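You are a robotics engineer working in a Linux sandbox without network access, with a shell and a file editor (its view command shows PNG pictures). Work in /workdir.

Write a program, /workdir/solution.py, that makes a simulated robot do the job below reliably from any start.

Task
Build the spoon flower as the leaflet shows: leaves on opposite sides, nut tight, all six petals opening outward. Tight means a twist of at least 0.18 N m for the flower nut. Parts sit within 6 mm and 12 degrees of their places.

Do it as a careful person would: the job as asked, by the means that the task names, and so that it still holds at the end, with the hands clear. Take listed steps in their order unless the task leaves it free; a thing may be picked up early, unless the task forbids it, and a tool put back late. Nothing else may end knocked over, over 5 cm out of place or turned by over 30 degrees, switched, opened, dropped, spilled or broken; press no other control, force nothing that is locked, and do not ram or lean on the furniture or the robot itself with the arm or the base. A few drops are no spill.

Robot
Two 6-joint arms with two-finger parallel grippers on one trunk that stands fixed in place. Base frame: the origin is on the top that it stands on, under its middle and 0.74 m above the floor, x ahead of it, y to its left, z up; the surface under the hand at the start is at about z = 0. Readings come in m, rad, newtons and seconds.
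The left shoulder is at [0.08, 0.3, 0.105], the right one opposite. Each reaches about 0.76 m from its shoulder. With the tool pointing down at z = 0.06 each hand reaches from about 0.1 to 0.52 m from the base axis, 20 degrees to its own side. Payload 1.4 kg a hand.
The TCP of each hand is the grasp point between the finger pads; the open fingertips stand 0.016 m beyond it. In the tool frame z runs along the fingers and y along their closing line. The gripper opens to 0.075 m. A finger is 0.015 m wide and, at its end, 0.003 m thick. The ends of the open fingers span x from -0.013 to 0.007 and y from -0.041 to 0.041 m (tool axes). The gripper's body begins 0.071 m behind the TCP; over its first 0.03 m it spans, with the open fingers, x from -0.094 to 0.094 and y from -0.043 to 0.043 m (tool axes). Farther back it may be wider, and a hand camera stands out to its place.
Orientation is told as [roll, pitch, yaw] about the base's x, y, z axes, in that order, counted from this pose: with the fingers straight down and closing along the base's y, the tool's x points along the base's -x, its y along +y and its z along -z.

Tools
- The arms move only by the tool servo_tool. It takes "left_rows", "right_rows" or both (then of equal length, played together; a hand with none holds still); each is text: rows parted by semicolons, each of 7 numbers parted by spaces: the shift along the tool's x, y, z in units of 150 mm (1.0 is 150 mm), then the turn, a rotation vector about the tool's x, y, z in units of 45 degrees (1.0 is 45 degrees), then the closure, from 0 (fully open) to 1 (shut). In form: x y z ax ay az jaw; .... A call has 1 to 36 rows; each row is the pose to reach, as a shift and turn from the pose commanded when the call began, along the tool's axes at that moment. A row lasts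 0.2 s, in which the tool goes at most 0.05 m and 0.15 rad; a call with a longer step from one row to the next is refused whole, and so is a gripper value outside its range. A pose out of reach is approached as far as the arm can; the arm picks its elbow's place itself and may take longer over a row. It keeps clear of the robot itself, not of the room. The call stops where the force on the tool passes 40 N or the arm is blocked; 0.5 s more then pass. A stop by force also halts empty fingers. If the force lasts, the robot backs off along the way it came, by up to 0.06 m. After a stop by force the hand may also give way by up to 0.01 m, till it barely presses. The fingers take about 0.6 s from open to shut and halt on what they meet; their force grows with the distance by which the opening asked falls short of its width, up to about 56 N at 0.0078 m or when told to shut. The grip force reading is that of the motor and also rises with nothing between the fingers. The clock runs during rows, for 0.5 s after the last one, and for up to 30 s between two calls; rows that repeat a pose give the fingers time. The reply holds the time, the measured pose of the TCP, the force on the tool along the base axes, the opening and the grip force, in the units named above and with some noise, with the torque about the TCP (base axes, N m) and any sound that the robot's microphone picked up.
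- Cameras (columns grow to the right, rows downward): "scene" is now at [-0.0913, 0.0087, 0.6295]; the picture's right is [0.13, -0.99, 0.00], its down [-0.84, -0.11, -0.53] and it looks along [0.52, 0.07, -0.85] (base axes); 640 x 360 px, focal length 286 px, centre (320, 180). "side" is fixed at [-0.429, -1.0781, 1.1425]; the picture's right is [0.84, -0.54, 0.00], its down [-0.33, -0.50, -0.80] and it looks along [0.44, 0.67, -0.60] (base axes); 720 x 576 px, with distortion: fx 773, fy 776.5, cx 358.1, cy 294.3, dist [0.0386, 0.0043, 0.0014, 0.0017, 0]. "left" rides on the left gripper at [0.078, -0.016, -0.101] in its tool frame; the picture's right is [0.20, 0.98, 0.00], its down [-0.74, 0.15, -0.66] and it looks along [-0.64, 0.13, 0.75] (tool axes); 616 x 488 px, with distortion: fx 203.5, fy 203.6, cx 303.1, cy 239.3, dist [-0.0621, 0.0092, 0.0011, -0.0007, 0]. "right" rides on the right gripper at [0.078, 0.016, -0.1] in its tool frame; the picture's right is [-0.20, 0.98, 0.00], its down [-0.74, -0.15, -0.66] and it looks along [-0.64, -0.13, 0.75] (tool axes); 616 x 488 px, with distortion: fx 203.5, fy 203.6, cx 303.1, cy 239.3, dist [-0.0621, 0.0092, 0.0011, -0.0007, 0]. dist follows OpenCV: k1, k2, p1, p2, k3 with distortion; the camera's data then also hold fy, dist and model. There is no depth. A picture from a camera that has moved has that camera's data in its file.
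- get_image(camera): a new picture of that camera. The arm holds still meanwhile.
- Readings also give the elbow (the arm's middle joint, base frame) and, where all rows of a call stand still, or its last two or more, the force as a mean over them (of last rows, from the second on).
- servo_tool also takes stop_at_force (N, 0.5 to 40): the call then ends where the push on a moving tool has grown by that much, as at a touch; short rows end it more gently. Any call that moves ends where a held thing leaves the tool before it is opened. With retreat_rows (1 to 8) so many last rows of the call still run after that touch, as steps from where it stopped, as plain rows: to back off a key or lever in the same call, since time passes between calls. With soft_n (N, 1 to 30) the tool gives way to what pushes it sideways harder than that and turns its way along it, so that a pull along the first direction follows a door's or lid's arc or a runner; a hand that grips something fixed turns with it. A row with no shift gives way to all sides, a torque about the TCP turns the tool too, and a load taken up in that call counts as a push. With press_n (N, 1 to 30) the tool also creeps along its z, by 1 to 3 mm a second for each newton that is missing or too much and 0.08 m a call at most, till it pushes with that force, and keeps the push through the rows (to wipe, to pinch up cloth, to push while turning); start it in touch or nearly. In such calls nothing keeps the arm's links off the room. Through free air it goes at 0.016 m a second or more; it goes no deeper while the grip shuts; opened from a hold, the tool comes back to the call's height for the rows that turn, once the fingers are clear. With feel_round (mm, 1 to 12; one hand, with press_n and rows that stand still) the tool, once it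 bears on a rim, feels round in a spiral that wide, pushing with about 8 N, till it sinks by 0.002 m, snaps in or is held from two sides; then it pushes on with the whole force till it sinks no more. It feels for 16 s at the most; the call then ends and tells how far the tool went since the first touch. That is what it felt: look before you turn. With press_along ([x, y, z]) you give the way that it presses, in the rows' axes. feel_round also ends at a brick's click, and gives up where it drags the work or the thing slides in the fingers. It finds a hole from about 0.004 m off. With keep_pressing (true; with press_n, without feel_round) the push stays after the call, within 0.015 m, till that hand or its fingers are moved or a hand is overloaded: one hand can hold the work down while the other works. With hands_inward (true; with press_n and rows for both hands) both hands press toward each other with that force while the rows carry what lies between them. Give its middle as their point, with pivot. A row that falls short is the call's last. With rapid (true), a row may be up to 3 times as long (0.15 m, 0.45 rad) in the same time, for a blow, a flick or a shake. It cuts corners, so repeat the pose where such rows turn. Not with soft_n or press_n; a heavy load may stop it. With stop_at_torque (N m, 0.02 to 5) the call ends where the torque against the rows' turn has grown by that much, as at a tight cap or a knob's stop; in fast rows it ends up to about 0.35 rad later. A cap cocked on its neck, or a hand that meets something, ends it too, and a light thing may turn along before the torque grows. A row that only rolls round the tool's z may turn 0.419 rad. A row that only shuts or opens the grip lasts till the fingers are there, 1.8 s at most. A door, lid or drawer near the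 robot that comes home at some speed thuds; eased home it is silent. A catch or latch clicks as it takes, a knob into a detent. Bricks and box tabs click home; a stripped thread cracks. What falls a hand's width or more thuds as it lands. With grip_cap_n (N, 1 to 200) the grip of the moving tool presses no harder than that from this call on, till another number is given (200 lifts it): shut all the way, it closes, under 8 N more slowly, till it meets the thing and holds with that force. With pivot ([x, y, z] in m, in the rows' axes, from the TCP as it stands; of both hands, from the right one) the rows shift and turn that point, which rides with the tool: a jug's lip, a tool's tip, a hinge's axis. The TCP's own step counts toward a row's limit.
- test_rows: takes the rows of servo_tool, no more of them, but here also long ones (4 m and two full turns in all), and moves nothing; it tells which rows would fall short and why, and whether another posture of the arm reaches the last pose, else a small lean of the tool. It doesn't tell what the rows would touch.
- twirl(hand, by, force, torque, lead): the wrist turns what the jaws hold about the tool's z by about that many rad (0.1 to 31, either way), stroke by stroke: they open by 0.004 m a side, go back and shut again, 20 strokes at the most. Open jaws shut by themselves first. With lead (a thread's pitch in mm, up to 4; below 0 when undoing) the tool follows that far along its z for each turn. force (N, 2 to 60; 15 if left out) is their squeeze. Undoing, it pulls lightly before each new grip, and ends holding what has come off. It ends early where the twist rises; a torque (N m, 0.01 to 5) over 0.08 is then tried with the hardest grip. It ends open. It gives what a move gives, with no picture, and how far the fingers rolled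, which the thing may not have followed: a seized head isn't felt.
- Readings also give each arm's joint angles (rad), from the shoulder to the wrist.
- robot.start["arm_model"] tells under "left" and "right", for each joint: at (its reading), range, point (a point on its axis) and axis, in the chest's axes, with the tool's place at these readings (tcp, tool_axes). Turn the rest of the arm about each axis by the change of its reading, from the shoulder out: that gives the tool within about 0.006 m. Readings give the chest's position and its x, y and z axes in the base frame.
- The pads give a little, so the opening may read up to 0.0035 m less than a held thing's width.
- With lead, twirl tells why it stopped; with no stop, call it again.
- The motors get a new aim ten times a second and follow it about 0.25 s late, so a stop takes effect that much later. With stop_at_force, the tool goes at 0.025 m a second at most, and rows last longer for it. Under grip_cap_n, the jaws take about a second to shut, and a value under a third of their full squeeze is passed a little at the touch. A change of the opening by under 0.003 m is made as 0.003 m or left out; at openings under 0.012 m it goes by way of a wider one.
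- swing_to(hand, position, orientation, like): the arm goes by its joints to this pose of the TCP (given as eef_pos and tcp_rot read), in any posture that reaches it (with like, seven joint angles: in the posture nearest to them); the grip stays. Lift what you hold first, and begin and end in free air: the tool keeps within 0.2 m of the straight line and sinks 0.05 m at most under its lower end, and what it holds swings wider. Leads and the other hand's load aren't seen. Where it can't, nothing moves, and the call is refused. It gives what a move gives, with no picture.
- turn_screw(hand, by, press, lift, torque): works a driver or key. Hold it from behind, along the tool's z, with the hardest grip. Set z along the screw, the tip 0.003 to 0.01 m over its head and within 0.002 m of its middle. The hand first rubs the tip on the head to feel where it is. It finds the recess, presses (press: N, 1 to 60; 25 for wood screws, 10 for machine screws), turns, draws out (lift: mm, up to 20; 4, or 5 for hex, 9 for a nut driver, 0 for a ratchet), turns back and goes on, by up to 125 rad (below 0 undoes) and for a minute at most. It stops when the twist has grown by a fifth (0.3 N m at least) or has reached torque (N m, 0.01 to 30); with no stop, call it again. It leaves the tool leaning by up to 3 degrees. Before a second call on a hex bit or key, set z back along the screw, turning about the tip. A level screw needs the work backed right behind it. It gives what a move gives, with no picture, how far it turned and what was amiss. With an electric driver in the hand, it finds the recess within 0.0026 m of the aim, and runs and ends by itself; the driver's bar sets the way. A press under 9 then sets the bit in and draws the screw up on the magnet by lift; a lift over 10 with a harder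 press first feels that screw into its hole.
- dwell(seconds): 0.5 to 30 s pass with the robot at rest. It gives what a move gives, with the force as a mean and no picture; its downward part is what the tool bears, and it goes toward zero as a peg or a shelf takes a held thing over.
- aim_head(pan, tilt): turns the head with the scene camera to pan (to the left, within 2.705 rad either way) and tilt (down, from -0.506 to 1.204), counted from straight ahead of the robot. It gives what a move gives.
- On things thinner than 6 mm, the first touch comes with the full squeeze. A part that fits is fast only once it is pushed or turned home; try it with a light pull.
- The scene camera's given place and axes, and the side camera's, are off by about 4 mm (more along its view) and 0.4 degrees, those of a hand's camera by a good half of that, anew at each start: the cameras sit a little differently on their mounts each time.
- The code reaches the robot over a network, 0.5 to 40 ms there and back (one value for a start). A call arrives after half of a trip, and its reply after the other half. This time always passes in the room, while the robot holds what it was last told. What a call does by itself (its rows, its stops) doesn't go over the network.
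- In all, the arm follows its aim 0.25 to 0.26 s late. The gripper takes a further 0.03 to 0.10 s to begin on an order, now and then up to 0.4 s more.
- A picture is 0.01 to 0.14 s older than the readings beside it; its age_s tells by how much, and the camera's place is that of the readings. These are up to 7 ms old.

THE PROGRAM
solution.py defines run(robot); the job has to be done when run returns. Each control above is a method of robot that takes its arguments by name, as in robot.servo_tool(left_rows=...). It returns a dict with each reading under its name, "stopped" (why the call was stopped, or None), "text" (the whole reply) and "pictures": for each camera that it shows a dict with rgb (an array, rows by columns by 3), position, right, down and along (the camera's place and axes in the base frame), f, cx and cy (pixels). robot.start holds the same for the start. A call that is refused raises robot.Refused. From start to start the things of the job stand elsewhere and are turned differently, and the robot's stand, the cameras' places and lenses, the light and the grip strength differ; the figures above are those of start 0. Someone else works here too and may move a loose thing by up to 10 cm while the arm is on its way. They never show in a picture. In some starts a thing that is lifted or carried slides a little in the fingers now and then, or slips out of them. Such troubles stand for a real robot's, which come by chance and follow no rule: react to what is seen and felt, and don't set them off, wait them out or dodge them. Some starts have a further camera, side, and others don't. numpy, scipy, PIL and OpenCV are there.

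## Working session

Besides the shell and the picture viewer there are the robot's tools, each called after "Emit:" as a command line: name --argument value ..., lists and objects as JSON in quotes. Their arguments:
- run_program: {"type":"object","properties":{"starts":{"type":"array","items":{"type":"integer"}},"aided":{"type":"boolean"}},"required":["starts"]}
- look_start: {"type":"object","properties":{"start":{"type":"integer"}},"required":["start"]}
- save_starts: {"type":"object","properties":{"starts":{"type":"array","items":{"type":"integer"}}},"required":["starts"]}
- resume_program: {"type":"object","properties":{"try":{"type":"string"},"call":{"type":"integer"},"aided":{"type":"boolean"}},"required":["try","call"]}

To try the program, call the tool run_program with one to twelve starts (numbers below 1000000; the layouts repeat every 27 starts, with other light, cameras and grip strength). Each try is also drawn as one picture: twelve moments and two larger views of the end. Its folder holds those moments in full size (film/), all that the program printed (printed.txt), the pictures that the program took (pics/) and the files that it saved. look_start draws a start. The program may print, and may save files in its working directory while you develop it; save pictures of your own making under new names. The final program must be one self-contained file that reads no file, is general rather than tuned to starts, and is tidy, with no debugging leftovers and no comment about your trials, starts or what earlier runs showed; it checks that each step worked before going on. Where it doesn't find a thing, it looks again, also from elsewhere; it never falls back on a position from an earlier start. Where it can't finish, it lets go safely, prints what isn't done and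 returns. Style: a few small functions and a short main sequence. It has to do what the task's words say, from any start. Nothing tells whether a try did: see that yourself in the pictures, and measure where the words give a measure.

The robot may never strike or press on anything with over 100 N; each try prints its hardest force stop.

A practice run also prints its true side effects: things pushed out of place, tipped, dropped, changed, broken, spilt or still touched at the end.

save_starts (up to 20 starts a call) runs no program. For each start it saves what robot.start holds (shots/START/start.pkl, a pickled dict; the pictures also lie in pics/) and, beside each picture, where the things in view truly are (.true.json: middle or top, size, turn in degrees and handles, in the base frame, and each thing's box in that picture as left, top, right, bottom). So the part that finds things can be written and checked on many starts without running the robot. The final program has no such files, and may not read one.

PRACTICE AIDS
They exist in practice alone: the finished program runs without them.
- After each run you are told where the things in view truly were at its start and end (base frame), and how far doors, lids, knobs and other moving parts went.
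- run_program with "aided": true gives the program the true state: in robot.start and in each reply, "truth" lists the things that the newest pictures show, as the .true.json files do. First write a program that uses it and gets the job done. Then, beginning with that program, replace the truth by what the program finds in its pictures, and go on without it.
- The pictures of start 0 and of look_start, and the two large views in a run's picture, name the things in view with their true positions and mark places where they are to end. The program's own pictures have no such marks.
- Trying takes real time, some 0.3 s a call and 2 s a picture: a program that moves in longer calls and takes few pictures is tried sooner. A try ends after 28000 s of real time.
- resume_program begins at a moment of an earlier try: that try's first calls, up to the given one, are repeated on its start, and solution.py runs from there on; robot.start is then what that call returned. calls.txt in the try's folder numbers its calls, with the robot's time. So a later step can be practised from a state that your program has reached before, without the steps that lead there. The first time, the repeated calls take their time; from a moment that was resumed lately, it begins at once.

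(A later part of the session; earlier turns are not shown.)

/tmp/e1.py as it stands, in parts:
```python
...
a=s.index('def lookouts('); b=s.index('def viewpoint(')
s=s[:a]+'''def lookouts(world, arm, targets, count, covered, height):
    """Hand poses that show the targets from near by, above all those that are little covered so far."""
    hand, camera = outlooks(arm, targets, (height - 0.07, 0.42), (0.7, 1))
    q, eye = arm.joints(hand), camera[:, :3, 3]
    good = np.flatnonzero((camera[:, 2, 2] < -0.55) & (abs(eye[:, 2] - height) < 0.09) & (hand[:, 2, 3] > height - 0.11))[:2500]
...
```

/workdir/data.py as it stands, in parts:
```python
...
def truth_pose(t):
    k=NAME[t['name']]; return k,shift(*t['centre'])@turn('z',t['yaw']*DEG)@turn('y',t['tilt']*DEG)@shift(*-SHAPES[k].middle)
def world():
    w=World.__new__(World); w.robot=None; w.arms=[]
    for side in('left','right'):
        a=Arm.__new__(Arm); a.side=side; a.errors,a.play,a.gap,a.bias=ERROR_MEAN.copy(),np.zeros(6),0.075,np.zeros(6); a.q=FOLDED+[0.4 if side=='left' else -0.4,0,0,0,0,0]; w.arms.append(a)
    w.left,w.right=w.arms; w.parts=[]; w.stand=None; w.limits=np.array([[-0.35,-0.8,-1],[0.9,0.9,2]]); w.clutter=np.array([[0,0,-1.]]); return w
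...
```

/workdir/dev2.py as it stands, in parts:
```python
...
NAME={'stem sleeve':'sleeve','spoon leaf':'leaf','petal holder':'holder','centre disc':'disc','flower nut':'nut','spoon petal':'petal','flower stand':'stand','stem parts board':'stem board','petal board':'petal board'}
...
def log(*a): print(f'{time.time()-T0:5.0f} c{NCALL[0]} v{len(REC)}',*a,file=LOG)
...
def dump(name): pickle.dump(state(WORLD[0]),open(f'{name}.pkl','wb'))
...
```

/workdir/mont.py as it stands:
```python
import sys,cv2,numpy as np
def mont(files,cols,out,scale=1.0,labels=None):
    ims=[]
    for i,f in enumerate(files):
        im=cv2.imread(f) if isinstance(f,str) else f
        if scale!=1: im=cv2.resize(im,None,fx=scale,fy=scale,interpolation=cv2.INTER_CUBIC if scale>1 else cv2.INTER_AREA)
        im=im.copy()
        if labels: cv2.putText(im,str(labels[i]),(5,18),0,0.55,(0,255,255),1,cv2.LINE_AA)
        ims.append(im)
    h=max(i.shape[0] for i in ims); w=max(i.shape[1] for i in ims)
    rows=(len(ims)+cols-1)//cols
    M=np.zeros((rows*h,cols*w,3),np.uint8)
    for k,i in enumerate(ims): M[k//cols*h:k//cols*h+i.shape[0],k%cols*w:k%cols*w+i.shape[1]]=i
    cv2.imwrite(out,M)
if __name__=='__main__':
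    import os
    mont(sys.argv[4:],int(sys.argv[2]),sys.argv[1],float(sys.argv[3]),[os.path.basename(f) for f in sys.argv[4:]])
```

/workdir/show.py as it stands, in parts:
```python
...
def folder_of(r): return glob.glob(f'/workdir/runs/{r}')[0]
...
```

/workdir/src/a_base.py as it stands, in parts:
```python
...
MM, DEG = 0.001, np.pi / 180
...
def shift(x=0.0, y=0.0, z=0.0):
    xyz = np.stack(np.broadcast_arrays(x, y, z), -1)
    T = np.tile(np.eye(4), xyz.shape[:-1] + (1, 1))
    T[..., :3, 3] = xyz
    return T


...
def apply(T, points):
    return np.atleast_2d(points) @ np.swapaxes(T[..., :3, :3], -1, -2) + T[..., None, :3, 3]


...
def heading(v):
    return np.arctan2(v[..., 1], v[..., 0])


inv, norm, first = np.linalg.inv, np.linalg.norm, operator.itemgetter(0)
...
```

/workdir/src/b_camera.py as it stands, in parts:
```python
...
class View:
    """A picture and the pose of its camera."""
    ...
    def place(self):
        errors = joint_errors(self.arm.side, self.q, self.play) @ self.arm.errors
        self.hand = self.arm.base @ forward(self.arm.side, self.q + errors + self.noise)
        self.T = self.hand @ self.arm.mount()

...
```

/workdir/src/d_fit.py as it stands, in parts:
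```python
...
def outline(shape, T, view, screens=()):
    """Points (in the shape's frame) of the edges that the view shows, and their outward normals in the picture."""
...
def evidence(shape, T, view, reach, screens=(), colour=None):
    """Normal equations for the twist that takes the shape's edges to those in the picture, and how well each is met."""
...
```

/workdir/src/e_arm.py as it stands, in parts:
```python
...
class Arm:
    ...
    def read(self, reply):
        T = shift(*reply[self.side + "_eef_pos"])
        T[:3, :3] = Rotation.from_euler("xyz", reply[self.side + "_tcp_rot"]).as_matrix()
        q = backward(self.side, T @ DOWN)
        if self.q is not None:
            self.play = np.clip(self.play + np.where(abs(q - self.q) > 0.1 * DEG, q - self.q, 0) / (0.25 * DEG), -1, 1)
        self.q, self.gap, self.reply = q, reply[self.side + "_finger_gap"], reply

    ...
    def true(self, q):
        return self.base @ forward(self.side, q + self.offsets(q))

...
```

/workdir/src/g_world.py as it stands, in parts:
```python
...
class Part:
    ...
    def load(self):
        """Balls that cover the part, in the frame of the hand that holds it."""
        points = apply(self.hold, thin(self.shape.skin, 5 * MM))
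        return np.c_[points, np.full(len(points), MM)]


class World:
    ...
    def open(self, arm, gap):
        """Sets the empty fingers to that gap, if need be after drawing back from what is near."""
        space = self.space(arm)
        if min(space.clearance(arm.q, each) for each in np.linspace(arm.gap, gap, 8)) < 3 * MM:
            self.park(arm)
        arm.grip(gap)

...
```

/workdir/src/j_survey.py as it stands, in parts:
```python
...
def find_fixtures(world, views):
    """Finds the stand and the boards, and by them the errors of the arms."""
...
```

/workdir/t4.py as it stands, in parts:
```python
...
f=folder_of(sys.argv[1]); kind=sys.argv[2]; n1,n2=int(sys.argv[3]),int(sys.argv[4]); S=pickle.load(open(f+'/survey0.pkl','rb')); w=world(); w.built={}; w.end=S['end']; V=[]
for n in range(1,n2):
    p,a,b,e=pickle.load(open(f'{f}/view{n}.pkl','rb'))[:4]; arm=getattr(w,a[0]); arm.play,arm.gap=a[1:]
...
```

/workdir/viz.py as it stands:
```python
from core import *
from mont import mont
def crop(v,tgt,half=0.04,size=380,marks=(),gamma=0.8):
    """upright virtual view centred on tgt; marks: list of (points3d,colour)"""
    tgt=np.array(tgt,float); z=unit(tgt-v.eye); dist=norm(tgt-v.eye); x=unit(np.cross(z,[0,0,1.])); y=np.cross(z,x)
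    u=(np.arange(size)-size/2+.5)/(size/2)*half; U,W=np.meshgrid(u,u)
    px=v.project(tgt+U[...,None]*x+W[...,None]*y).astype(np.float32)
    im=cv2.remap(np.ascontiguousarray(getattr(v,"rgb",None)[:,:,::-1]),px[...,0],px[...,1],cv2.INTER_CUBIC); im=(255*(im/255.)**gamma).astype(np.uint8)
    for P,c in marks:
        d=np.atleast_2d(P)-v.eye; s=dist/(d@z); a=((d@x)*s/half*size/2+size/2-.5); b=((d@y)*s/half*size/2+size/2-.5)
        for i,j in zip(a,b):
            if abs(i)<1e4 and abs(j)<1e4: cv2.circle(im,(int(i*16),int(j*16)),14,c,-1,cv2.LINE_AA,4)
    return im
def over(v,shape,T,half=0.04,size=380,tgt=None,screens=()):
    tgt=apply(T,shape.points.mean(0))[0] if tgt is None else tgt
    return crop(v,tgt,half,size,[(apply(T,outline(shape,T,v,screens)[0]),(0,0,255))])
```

```bash
cd /workdir; for d in runs/052_start*; do echo == $d; grep -E "SURVEY|MISSING|END|STOP|FAILED|Trace" $d/log.txt | cut -c1-260; done
```

```text
== runs/052_start28
  803 c261 v72 SURVEY stand [357.32 295.44   0.07] yaw -89 ho58/1/0 pe77/1/0 pe71/1/0 pe70/1/0 pe70/3/0 pe62/1/1 le83/1/0 le79/1/-0 sl82/1/0 sl80/2/0 sl75/1/0 di82/1/0 nu80/1/0 795
  803 c261 v72 MISSING petal 1
  803 c261 v72 END cpu 164 MB 454
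== runs/052_start29
  699 c184 v52 SURVEY stand [358.49 294.16  -0.05] yaw -89 ho59/1/0 pe69/0/0 pe69/0/1 pe67/1/0 pe65/1/0 pe65/1/-0 pe56/1/-0 le82/1/-0 le78/1/0 sl81/1/0 sl72/1/-1 di74/1/0 nu79/2/0 sl82/0/0 693
  699 c184 v52 END cpu 130 MB 410
== runs/052_start31
  610 c148 v43 SURVEY stand [358.6  295.34   0.05] yaw -92 ho62/2/0 pe69/1/0 pe67/1/0 pe64/1/0 pe63/2/1 pe63/6/1 pe61/1/-0 le83/1/-0 le68/0/0 sl80/1/0 sl78/13/0 sl77/1/0 di70/2/0 nu79/1/0 601
  610 c148 v43 END cpu 114 MB 388
== runs/052_start32
  745 c201 v51 SURVEY stand [308.58  46.04   0.09] yaw -93 ho59/1/0 pe76/1/0 pe73/1/0 pe70/1/0 pe65/1/0 pe63/2/2 pe47/177/129 le79/1/-0 le76/1/-0 sl78/1/0 sl78/0/0 sl70/1/0 di81/1/-2 nu84/0/0 737
  745 c201 v51 END cpu 144 MB 410
== runs/052_start33
  724 c196 v58 SURVEY stand [308.98  45.02   0.14] yaw -91 ho49/1/0 pe71/1/0 pe68/1/0 pe62/2/1 pe59/1/0 pe44/1/-0 pe43/1/-0 le78/0/-0 le70/0/-0 sl79/0/0 sl72/1/0 sl70/1/0 di82/0/0 nu69/1/0 718
  724 c196 v58 END cpu 151 MB 428
== runs/052_start34
  648 c179 v50 SURVEY stand [358.14 496.57   0.07] yaw -92 ho59/1/0 pe77/0/0 pe73/0/0 pe69/1/0 pe67/1/0 pe64/2/2 pe63/0/0 le82/1/1 le78/1/-0 sl80/1/0 sl78/1/-0 di68/0/-3 nu84/1/0 sl75/0/0 642
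  648 c179 v50 END cpu 116 MB 406
== runs/052_start35
  796 c255 v78 SURVEY stand [357.57 194.37  -0.13] yaw -93 ho49/1/0 pe73/1/0 pe65/1/3 pe55/2/0 pe50/3/3 le73/1/-0 le73/1/-1 sl78/1/0 sl76/0/0 sl69/1/0 di79/1/0 nu82/1/0 787
  796 c255 v78 MISSING petal 2
  796 c255 v78 END cpu 164 MB 470
== runs/052_start38
  787 c246 v77 SURVEY stand [359.32 394.97  -0.25] yaw -76 ho50/1/0 pe73/1/0 pe70/1/-0 pe64/1/-0 pe63/2/0 pe52/2/1 pe51/3/3 le79/0/-0 le75/1/-0 sl70/1/0 sl70/1/0 di74/1/0 nu78/1/0 779
  787 c246 v77 MISSING sleeve 1
  787 c246 v77 END cpu 159 MB 469
== runs/052_start48
  659 c164 v47 SURVEY stand [356.56 394.27   0.13] yaw -90 ho52/1/0 pe72/1/0 pe72/1/0 pe69/2/0 pe67/0/0 pe65/1/0 pe60/1/0 le80/1/-0 le79/1/-0 sl76/1/0 sl71/1/0 sl69/1/0 di65/0/-1 nu77/1/0 652
  659 c164 v47 END cpu 123 MB 400
== runs/052_start49
  648 c155 v43 SURVEY stand [358.59 494.68   0.01] yaw -88 ho62/2/0 pe75/1/0 pe70/1/-0 pe68/1/0 pe67/0/0 pe66/1/0 pe63/1/0 le79/1/0 le78/0/-0 sl80/1/0 sl80/1/0 sl80/1/0 di78/1/0 nu83/1/0 641
  648 c155 v43 END cpu 121 MB 387
```

```bash
cd /workdir; for s in 28 35 38 32; do echo == $s; grep -vE "closer" runs/052_start$s/log.txt | cut -c1-150; done; grep -B1 -A1 "02:2[0-4]" /tmp/mem.txt | grep "^02" | awk '{printf "%s ",$2}'
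```

```text
== 28
   94 c82 v23    tour 20 83
  128 c82 v23    fixtures 34
  220 c118 v34    tour 11 56
  324 c124 v36      near holder 0.58 err 2
  324 c124 v36    found holder [0.58] 95
  452 c134 v38      near petal 0.7 err 3
  486 c144 v40      near petal 0.39 err 510
  520 c153 v42      near petal 0.32 err 42
  520 c153 v42    found petal [0.77 0.71 0.7  0.7  0.62] 196
  553 c153 v42    found leaf [0.83 0.79] 33
  577 c153 v42    found sleeve [0.82 0.8  0.75] 23
  581 c153 v42    found disc [0.82] 5
  601 c153 v42    found nut [0.8] 19
  657 c197 v53    tour 11 56
  709 c203 v55      near petal 0.36 err 511
  709 c203 v55    found petal [0.77 0.71 0.7  0.7  0.62] 34
  750 c243 v66    tour 11 41
  772 c248 v68      near petal 0.32 err 98
  772 c248 v68    found petal [0.77 0.71 0.7  0.7  0.62] 19
  803 c261 v72 SURVEY stand [357.32 295.44   0.07] yaw -89 ho58/1/0 pe77/1/0 pe71/1/0 pe70/1/0 pe70/3/0 pe62/1/1 le83/1/0 le79/1/-0 sl82/1/0 sl80/2/0 
  803 c261 v72 MISSING petal 1
  803 c261 v72 END cpu 164 MB 454
== 35
   86 c73 v23    tour 20 76
  118 c73 v23    fixtures 32
  206 c110 v34    tour 11 55
  272 c115 v36      near holder 0.49 err 2
  292 c121 v38      near holder 0.25 err 313
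  329 c127 v40      near holder 0.33 err 235
  329 c127 v40    found holder [0.49] 119
  430 c133 v42      near petal 0.55 err 5
  462 c139 v44      near petal 0.5 err 6
  491 c147 v46      near petal 0.36 err 660
  491 c147 v46    found petal [0.73 0.65 0.55 0.5 ] 162
  522 c147 v46    found leaf [0.73 0.73] 32
  551 c147 v46    found sleeve [0.78 0.76 0.69] 29
  556 c147 v46    found disc [0.79] 5
  564 c147 v46    found nut [0.82] 8
  621 c187 v57    tour 11 57
  683 c196 v59      near petal 0.28 err 651
  698 c203 v61      near petal 0.26 err 6
  698 c203 v61    found petal [0.73 0.65 0.55 0.5 ] 70
  730 c234 v72    tour 11 32
  758 c240 v74      near petal 0.28 err 8
  758 c240 v74    found petal [0.73 0.65 0.55 0.5 ] 22
  796 c255 v78 SURVEY stand [357.57 194.37  -0.13] yaw -93 ho49/1/0 pe73/1/0 pe65/1/3 pe55/2/0 pe50/3/3 le73/1/-0 le73/1/-1 sl78/1/0 sl76/0/0 sl69/1/0
  796 c255 v78 MISSING petal 2
  796 c255 v78 END cpu 164 MB 470
== 38
   88 c74 v24    tour 21 79
  146 c74 v24    fixtures 58
  216 c109 v35    tour 11 50
  338 c115 v37      near holder 0.5 err 4
  360 c124 v39      near holder 0.26 err 503
  360 c124 v39    found holder [0.5] 123
  470 c131 v41      near petal 0.63 err 4
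  498 c137 v43      near petal 0.52 err 3
  521 c144 v45      near petal 0.51 err 3
  541 c151 v47      near petal 0.38 err 419
  569 c158 v49      near petal 0.33 err 146
  583 c166 v51      near petal 0.26 err 424
  583 c166 v51    found petal [0.73 0.7  0.64 0.63 0.52 0.51] 222
  601 c166 v51    found leaf [0.79 0.75] 18
  632 c166 v51    found sleeve [0.7 0.7] 32
  636 c166 v51    found disc [0.74] 3
  650 c166 v51    found nut [0.78] 14
  689 c197 v62    tour 11 39
  704 c197 v62    found sleeve [0.7 0.7] 8
  742 c232 v73    tour 11 38
  753 c232 v73    found sleeve [0.7 0.7] 7
  787 c246 v77 SURVEY stand [359.32 394.97  -0.25] yaw -76 ho50/1/0 pe73/1/0 pe70/1/-0 pe64/1/-0 pe63/2/0 pe52/2/1 pe51/3/3 le79/0/-0 le75/1/-0 sl70/1
  787 c246 v77 MISSING sleeve 1
  787 c246 v77 END cpu 159 MB 469
== 32
  102 c76 v23    tour 20 93
  150 c76 v23    fixtures 48
  235 c121 v34    tour 11 58
  373 c129 v36      near holder 0.59 err 3
  373 c129 v36    found holder [0.59] 117
  483 c136 v38      near petal 0.65 err 3
  519 c144 v40      near petal 0.44 err 477
  546 c155 v42      near petal 0.36 err 465
  570 c162 v44      near petal 0.35 err 525
  589 c169 v45      near petal 0.47 err 175
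  641 c182 v47      near petal 0.35 err 64
  641 c182 v47    found petal [0.76 0.73 0.7  0.65 0.63 0.47] 269
  674 c182 v47    found leaf [0.79 0.76] 32
  685 c182 v47    found sleeve [0.78 0.78 0.7 ] 12
  688 c182 v47    found disc [0.81] 2
  691 c182 v47    found nut [0.84] 4
  745 c201 v51 SURVEY stand [308.58  46.04   0.09] yaw -93 ho59/1/0 pe76/1/0 pe73/1/0 pe70/1/0 pe65/1/0 pe63/2/2 pe47/177/129 le79/1/-0 le76/1/-0 sl78
  745 c201 v51 END cpu 144 MB 410
3190 2867 3010 2606 1837 1949 1375 757 392 522 
```

```bash
cd /workdir; sed -i 's/for n in range(1,n2):/for n in range(3,n2):/' t4.py; OMP_NUM_THREADS=1 timeout 500 python3 t4.py 052_start35 petal 23 46 bad
```

```text
[0.138, 0.426, 0.003] 58 peak 3 7 score 0.5 err 4 at truth 0.45 [0.21, 0.24, 0.26, 0.29] [0.43, 0.43, 0.51, 0.49]
[0.303, 0.349, 0.013] 58 peak 2 5 score 0.72 err 1 at truth 0.71 [0.14, 0.17, 0.2, 0.2] [0.56, 0.45, 0.44, 0.49]
[0.435, 0.471, 0.007] 67 peak 6 16 score 0.34 err 4 at truth 0.45 [0.15, 0.17, 0.23, 0.24] [0.28, 0.26, 0.23, 0.29]
[0.295, 0.435, 0.011] 48 peak 7 5 score 0.28 err 6 at truth 0.57 [0.18, 0.18, 0.19, 0.21] [0.32, 0.32, 0.26, 0.26]
[0.186, 0.341, 0.003] 58 peak 1 8 score 0.65 err 1 at truth 0.6 [0.15, 0.19, 0.21, 0.23] [0.58, 0.48, 0.51, 0.61]
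[0.486, 0.398, 0.013] 58 peak 4 12 score 0.55 err 6 at truth 0.51 [0.16, 0.17, 0.18, 0.19] [0.38, 0.39, 0.33, 0.31]
```

View /workdir/v/a.png

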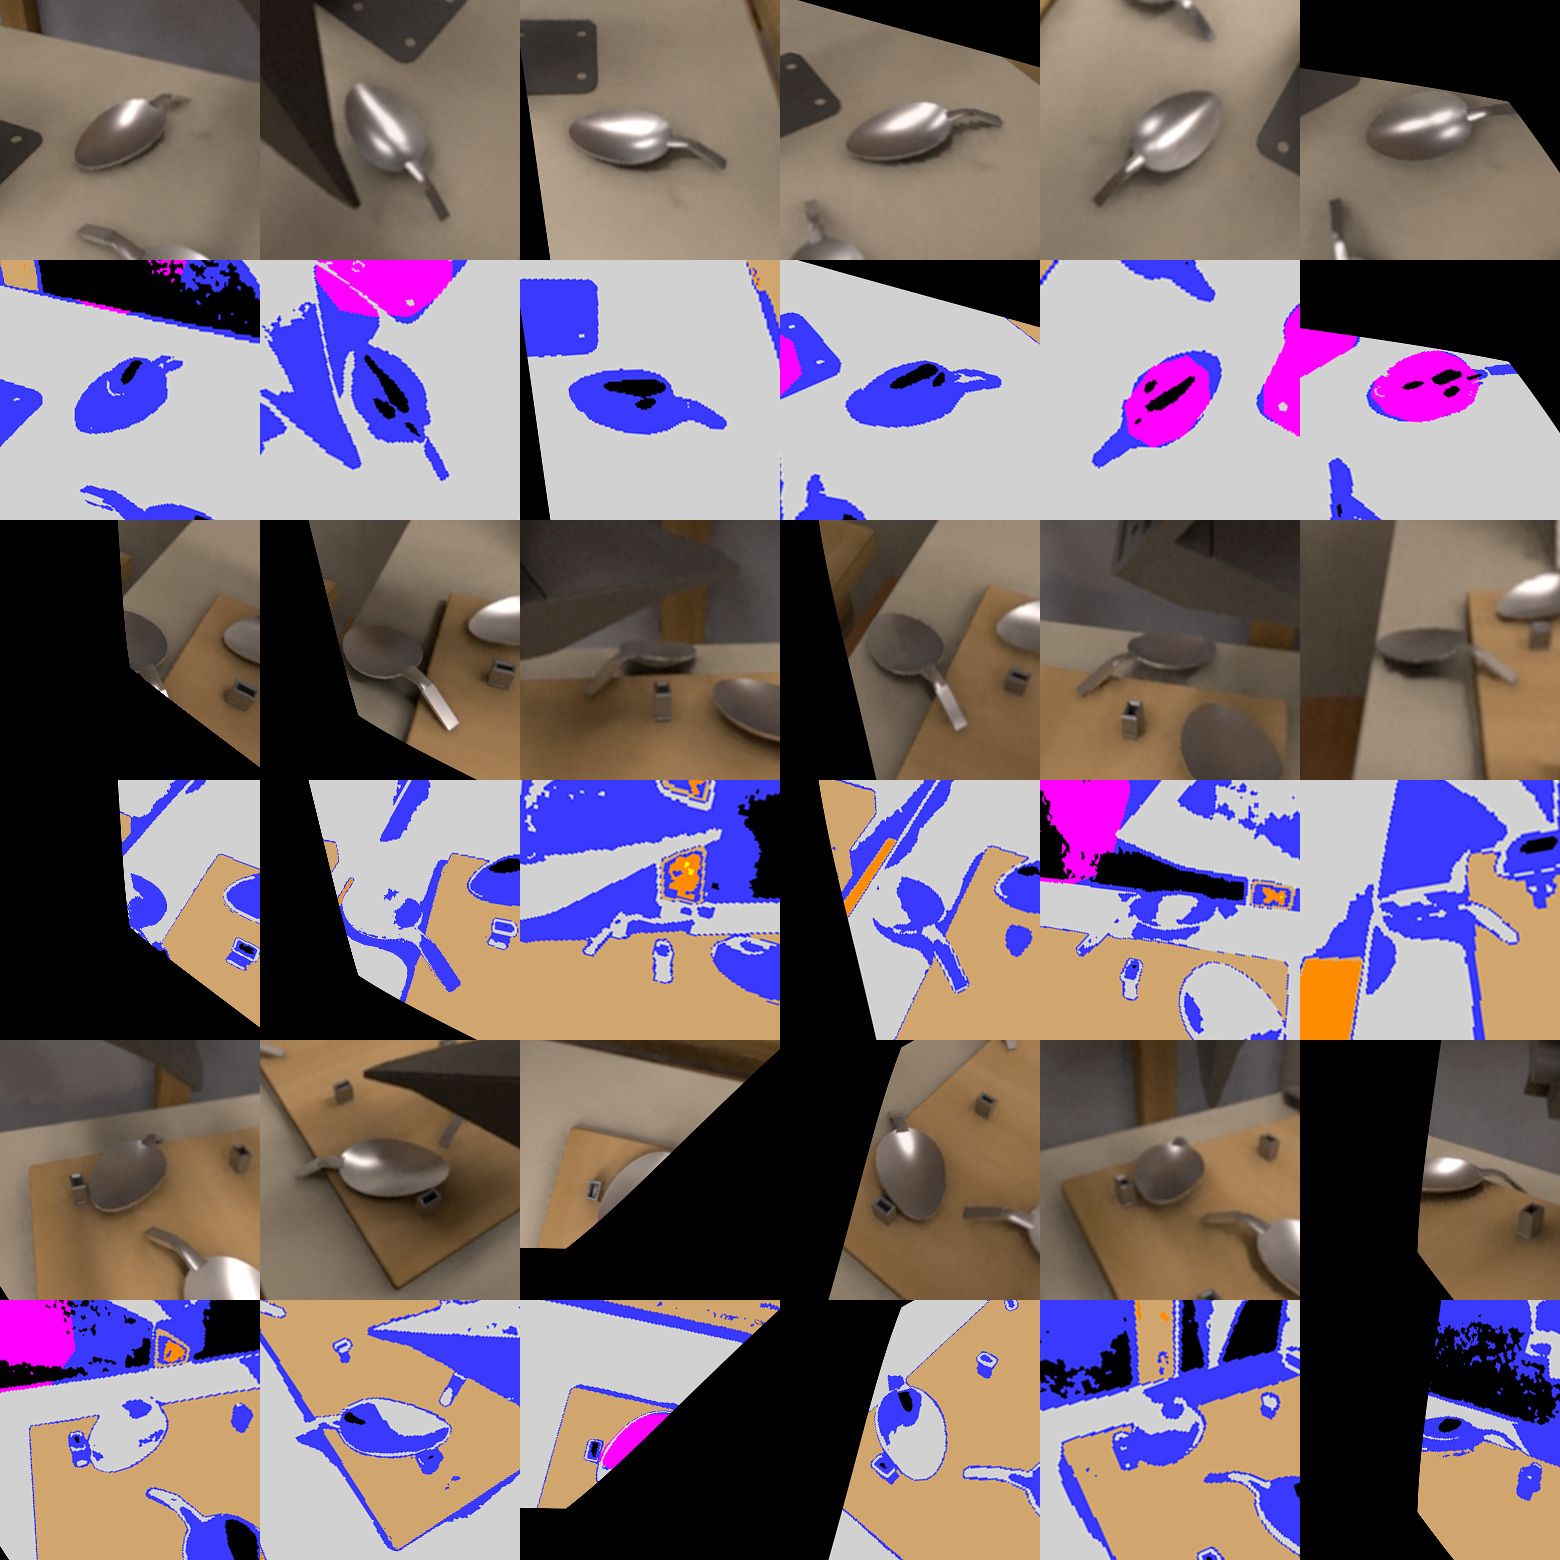

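```bash
cd /workdir; (OMP_NUM_THREADS=1 timeout 500 python3 t4.py 052_start28 petal 23 53 bad; cp v/a.png v/c.png;  OMP_NUM_THREADS=1 timeout 500 python3 t4.py 052_start32 petal 23 47 bad; cp v/a.png v/d.png; OMP_NUM_THREADS=1 timeout 500 python3 t4.py 052_start38 sleeve 24 62 bad; cp v/a.png v/e.png); python3 -c "
import cv2,numpy as np
cv2.imwrite('v/a.png',np.vstack([cv2.imread(f'v/{x}.png')[:520] for x in 'cde']))"
```

```text
[0.401, 0.487, 0.013] 58 peak 5 10 score 0.78 err 2 at truth 0.76 [0.18, 0.23, 0.24, 0.27] [0.46, 0.36, 0.32, 0.35]
[0.493, 0.481, 0.011] 48 peak 3 5 score 0.73 err 3 at truth 0.73 [0.23, 0.26, 0.27, 0.29] [0.45, 0.46, 0.43, 0.41]
[0.174, 0.569, 0.003] 58 peak 2 8 score 0.73 err 3 at truth 0.72 [0.21, 0.24, 0.25, 0.26] [0.56, 0.67, 0.66, 0.6]
[0.409, 0.567, 0.011] 50 peak 9 14 score 0.41 err 18 at truth 0.35 [0.18, 0.19, 0.22, 0.26] [0.24, 0.26, 0.25, 0.25]
[0.482, 0.332, 0.003] 58 peak 1 3 score 0.71 err 3 at truth 0.7 [0.22, 0.25, 0.27, 0.3] [0.58, 0.43, 0.53, 0.63]
[0.468, 0.604, 0.0] 41 peak 12 19 score 0.37 err 29 at truth 0.56 [0.2, 0.23, 0.27, 0.31] [0.2, 0.19, 0.19, 0.2]
[0.365, 0.153, 0.011] 48 peak 1 3 score 0.7 err 2 at truth 0.69 [0.18, 0.26, 0.26, 0.3] [0.57, 0.57, 0.55, 0.53]
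[0.28, 0.209, 0.013] 58 peak 5 1 score 0.76 err 2 at truth 0.74 [0.21, 0.22, 0.23, 0.24] [0.38, 0.45, 0.35, 0.32]
[0.103, 0.108, 0.003] 58 peak 0 0 score 0.59 err 3 at truth 0.47 [0.15, 0.17, 0.2, 0.22] [0.66, 0.65, 0.67, 0.67]
[0.441, 0.085, 0.003] 58 peak 3 5 score 0.61 err 2 at truth 0.64 [0.3, 0.32, 0.33, 0.35] [0.46, 0.46, 0.48, 0.47]
[0.26, 0.276, 0.013] 58 peak 4 10 score 0.72 err 3 at truth 0.57 [0.21, 0.22, 0.23, 0.23] [0.32, 0.43, 0.35, 0.31]
[0.045, 0.196, 0.049] 4 peak 13 11 score 0.25 err 46 at truth 0.61 [0.18, 0.21, 0.21, 0.23] [0.27, 0.26, 0.28, 0.32]
[0.228, 0.373, 0.018] 0 peak 11 6 score 0.51 err 11 at truth 0.21 [0.19, 0.21, 0.23, 0.28] [0.31, 0.3, 0.24, 0.23]
[0.42, 0.196, 0.028] 0 peak 1 12 score 0.72 err 13 at truth 0.2 [0.19, 0.22, 0.22, 0.26] [0.25, 0.25, 0.15, 0.15]
[0.191, 0.32, 0.018] 0 peak 2 11 score 0.62 err 12 at truth 0.18 [0.19, 0.21, 0.21, 0.28] [0.34, 0.34, 0.27, 0.27]
```

View /workdir/v/a.png

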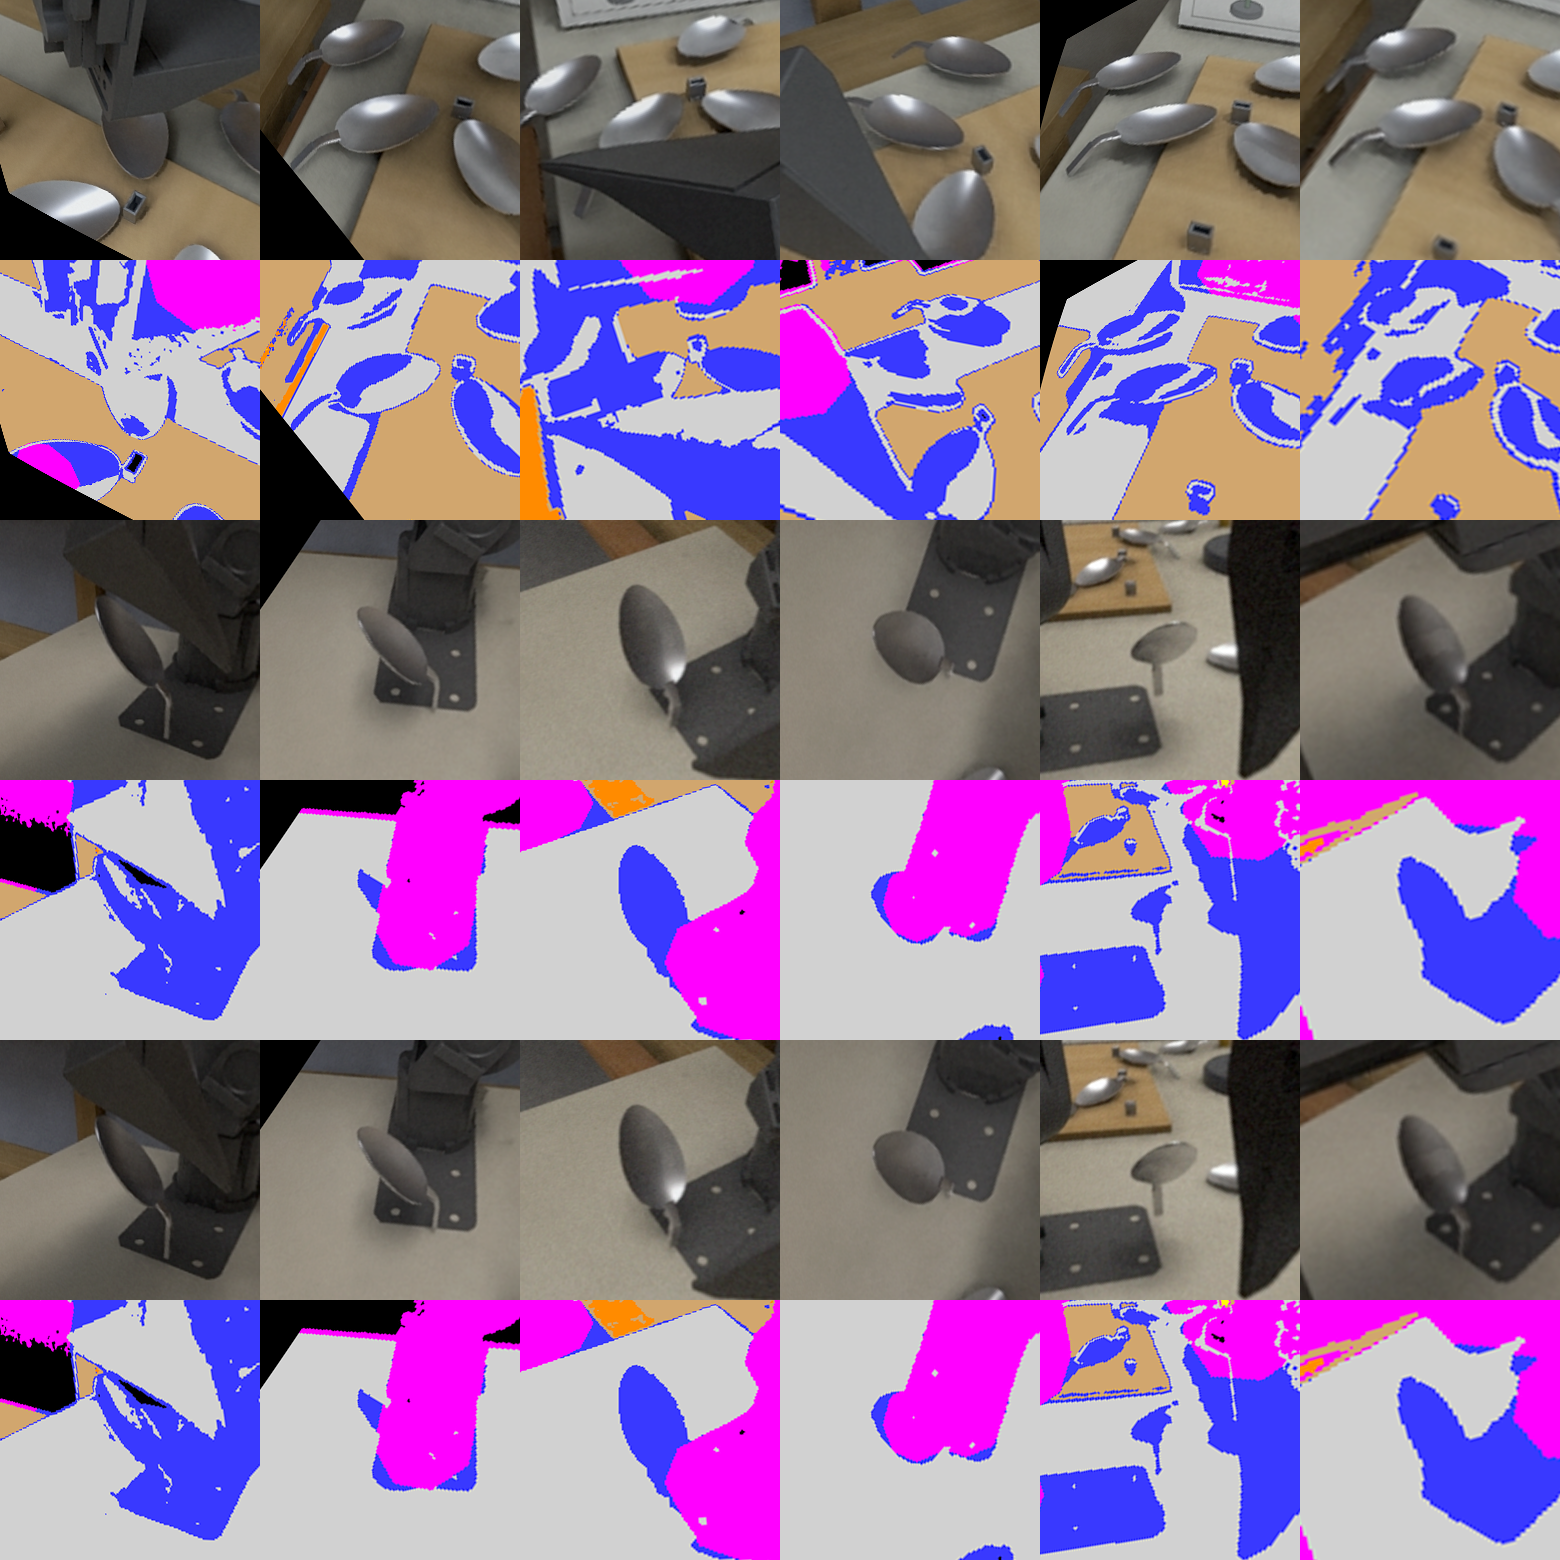

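```bash
cd /workdir; cat > t27.py <<'E'
"""cache of calibrated first-two-tour views per run: prep(run) -> w,V,Q(votes),truth poses"""
from show import *
import re
def prep(run,more=0):
    f=folder_of(run); c=f'/tmp/prep_{run}.pkl'; S=pickle.load(open(f+'/survey0.pkl','rb')); w=world(); w.built={}; w.end=S['end']; V=[]
    ends=[int(m) for m in re.findall(r' v(\d+) +tour',open(f+'/log.txt').read())]
    for n in range(1,ends[1]+more):
        p,a,b,e=pickle.load(open(f'{f}/view{n}.pkl','rb'))[:4]
        if not a: continue
        arm=getattr(w,a[0]); arm.play,arm.gap=a[1:]
        if n>=ends[0]: arm.errors=e
        V.append(View(dict(p,rgb=cv2.imdecode(p['rgb'],1)),arm,b)); V[-1].n=n
        if n==ends[0]-1:
            if not os.path.exists(c):
                things=find_fixtures(w,V); pickle.dump(([a.errors for a in w.arms],[v.noise for v in V],[(p.kind,p.T) for p in things]),open(c,'wb'))
            E,N,P=pickle.load(open(c,'rb'))
            for a,e in zip(w.arms,E): a.errors=e
            for v,x in zip(V,N): v.noise=x; v.place()
            w.parts=[Part(*p) for p in P]; w.stand=w.parts[0]; w.first=list(V)
    w.clutter=S['clutter']; w.final=[Part(k,T,s) for k,T,s,*_ in S['parts']]
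    st=[t for t in S['truth'] if t['name']=='flower stand'][0]; off=w.stand.T[:3,3]-st['centre']; off[2]=0.001; w.true=[]; w.off=off
    for t in sorted(S['truth'],key=lambda t:t['n']):
        if t['name'] in NAME:
            k,T=truth_pose(t); p=Part(k,shift(*off)@T)
            if all(norm(p.middle-q.middle)>0.004 for q in w.true): w.true.append(p)
    return w,V
if __name__=='__main__':
    for run in sys.argv[1:]:
        w,V=prep(run); print(run,w.off/MM,(w.final[0].T-w.stand.T)[:3,3]/MM,len(V),len(w.true),[round(float(np.mean([x for v in w.first for x in evidence(p.shape,p.T,v,2)[2]])),2) for p in w.parts],flush=True)
E
export OMP_NUM_THREADS=1; (timeout 550 python3 t27.py 052_start{28,29,31,32,33} & timeout 550 python3 t27.py 052_start{34,35,38,48,49}; wait)
```

```text
052_start34 [0.51 2.51 1.  ] [-2.37 -0.95  0.4 ] 30 14 [0.48, 0.6, 0.59]
052_start28 [-1.02 -0.32  1.  ] [-1.65  0.76  0.33] 31 14 [0.49, 0.7, 0.62]
052_start35 [-2.9  -0.04  1.  ] [ 0.47 -0.59 -0.04] 31 14 [0.57, 0.68, 0.56]
052_start29 [0.91 0.88 1.  ] [-2.42 -1.73  0.59] 30 14 [0.44, 0.68, 0.59]
052_start38 [  4.57 -10.13   1.  ] [-5.25 10.1  -0.2 ] 32 14 [0.21, 0.29, 0.35]
052_start31 [0.33 1.87 1.  ] [-1.74 -1.53  0.5 ] 30 14 [0.54, 0.63, 0.53]
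052_start48 [1.58 0.24 1.  ] [-5.02 -0.97  0.59] 30 14 [0.29, 0.59, 0.54]
052_start32 [-0.35  0.44  1.  ] [-1.07  0.6   0.25] 31 14 [0.54, 0.67, 0.64]
052_start49 [-0.6  -0.47  1.  ] [-0.81  0.14  0.16] 31 14 [0.55, 0.64, 0.63]
052_start33 [-0.69 -0.    1.  ] [-0.33  0.02  0.42] 31 14 [0.55, 0.66, 0.54]
```

```bash
cd /workdir; cat > t28.py <<'E'
from t27 import *
w,V=prep(sys.argv[1]); I=[];L=[]
for p,q in zip(w.parts,w.final): print(p.kind,p.T[:3,3]/MM,round(heading(p.T[:3,0])/DEG,1),q.T[:3,3]/MM,round(heading(q.T[:3,0])/DEG,1))
S=pickle.load(open(folder_of(sys.argv[1])+'/survey0.pkl','rb'))
for a,e in zip(w.arms,S['errors']): print(a.errors[:6]/DEG,e[:6]/DEG,a.errors[13:16]/MM,e[13:16]/MM)
for v in w.first:
    if norm(w.stand.middle-v.eye)<0.55:
        I.append(crop(v,w.stand.T[:3,3],0.22,380,[(apply(p.T,outline(p.shape,p.T,v)[0]),(0,0,255)) for p in w.parts])); L.append(f'{v.n}{v.arm.side[0]} {norm(w.stand.middle-v.eye):.2f} '+' '.join(f'{np.r_[0,evidence(p.shape,p.T,v,2)[2]].mean():.2f}' for p in w.parts))
mont(I[:16],4,'v/a.png',1,L)
E
OMP_NUM_THREADS=1 timeout 300 python3 t28.py 052_start38
```

```text
stand [364.57 384.87  -0.05] 114.9 [359.32 394.97  -0.25] -76.1
stem board [374.61 581.5    0.05] 179.3 [372.96 215.02   0.48] 0.1
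petal board [366.99 214.82   0.  ] -0.2 [367.52 580.59  -0.1 ] 0.1
[-0.12  0.45 -1.48  0.09 -2.12  0.07] [-0.09  0.2  -0.55 -0.69 -2.01 -0.12] [-6.13 -3.28 -4.52] [-5.66 -2.41 -1.47]
[ 0.1   0.29 -0.33  4.09  0.98  1.93] [0.06 0.55 0.04 3.67 1.06 1.91] [15.84 -1.03 -4.52] [14.03 -1.69 -2.33]
```

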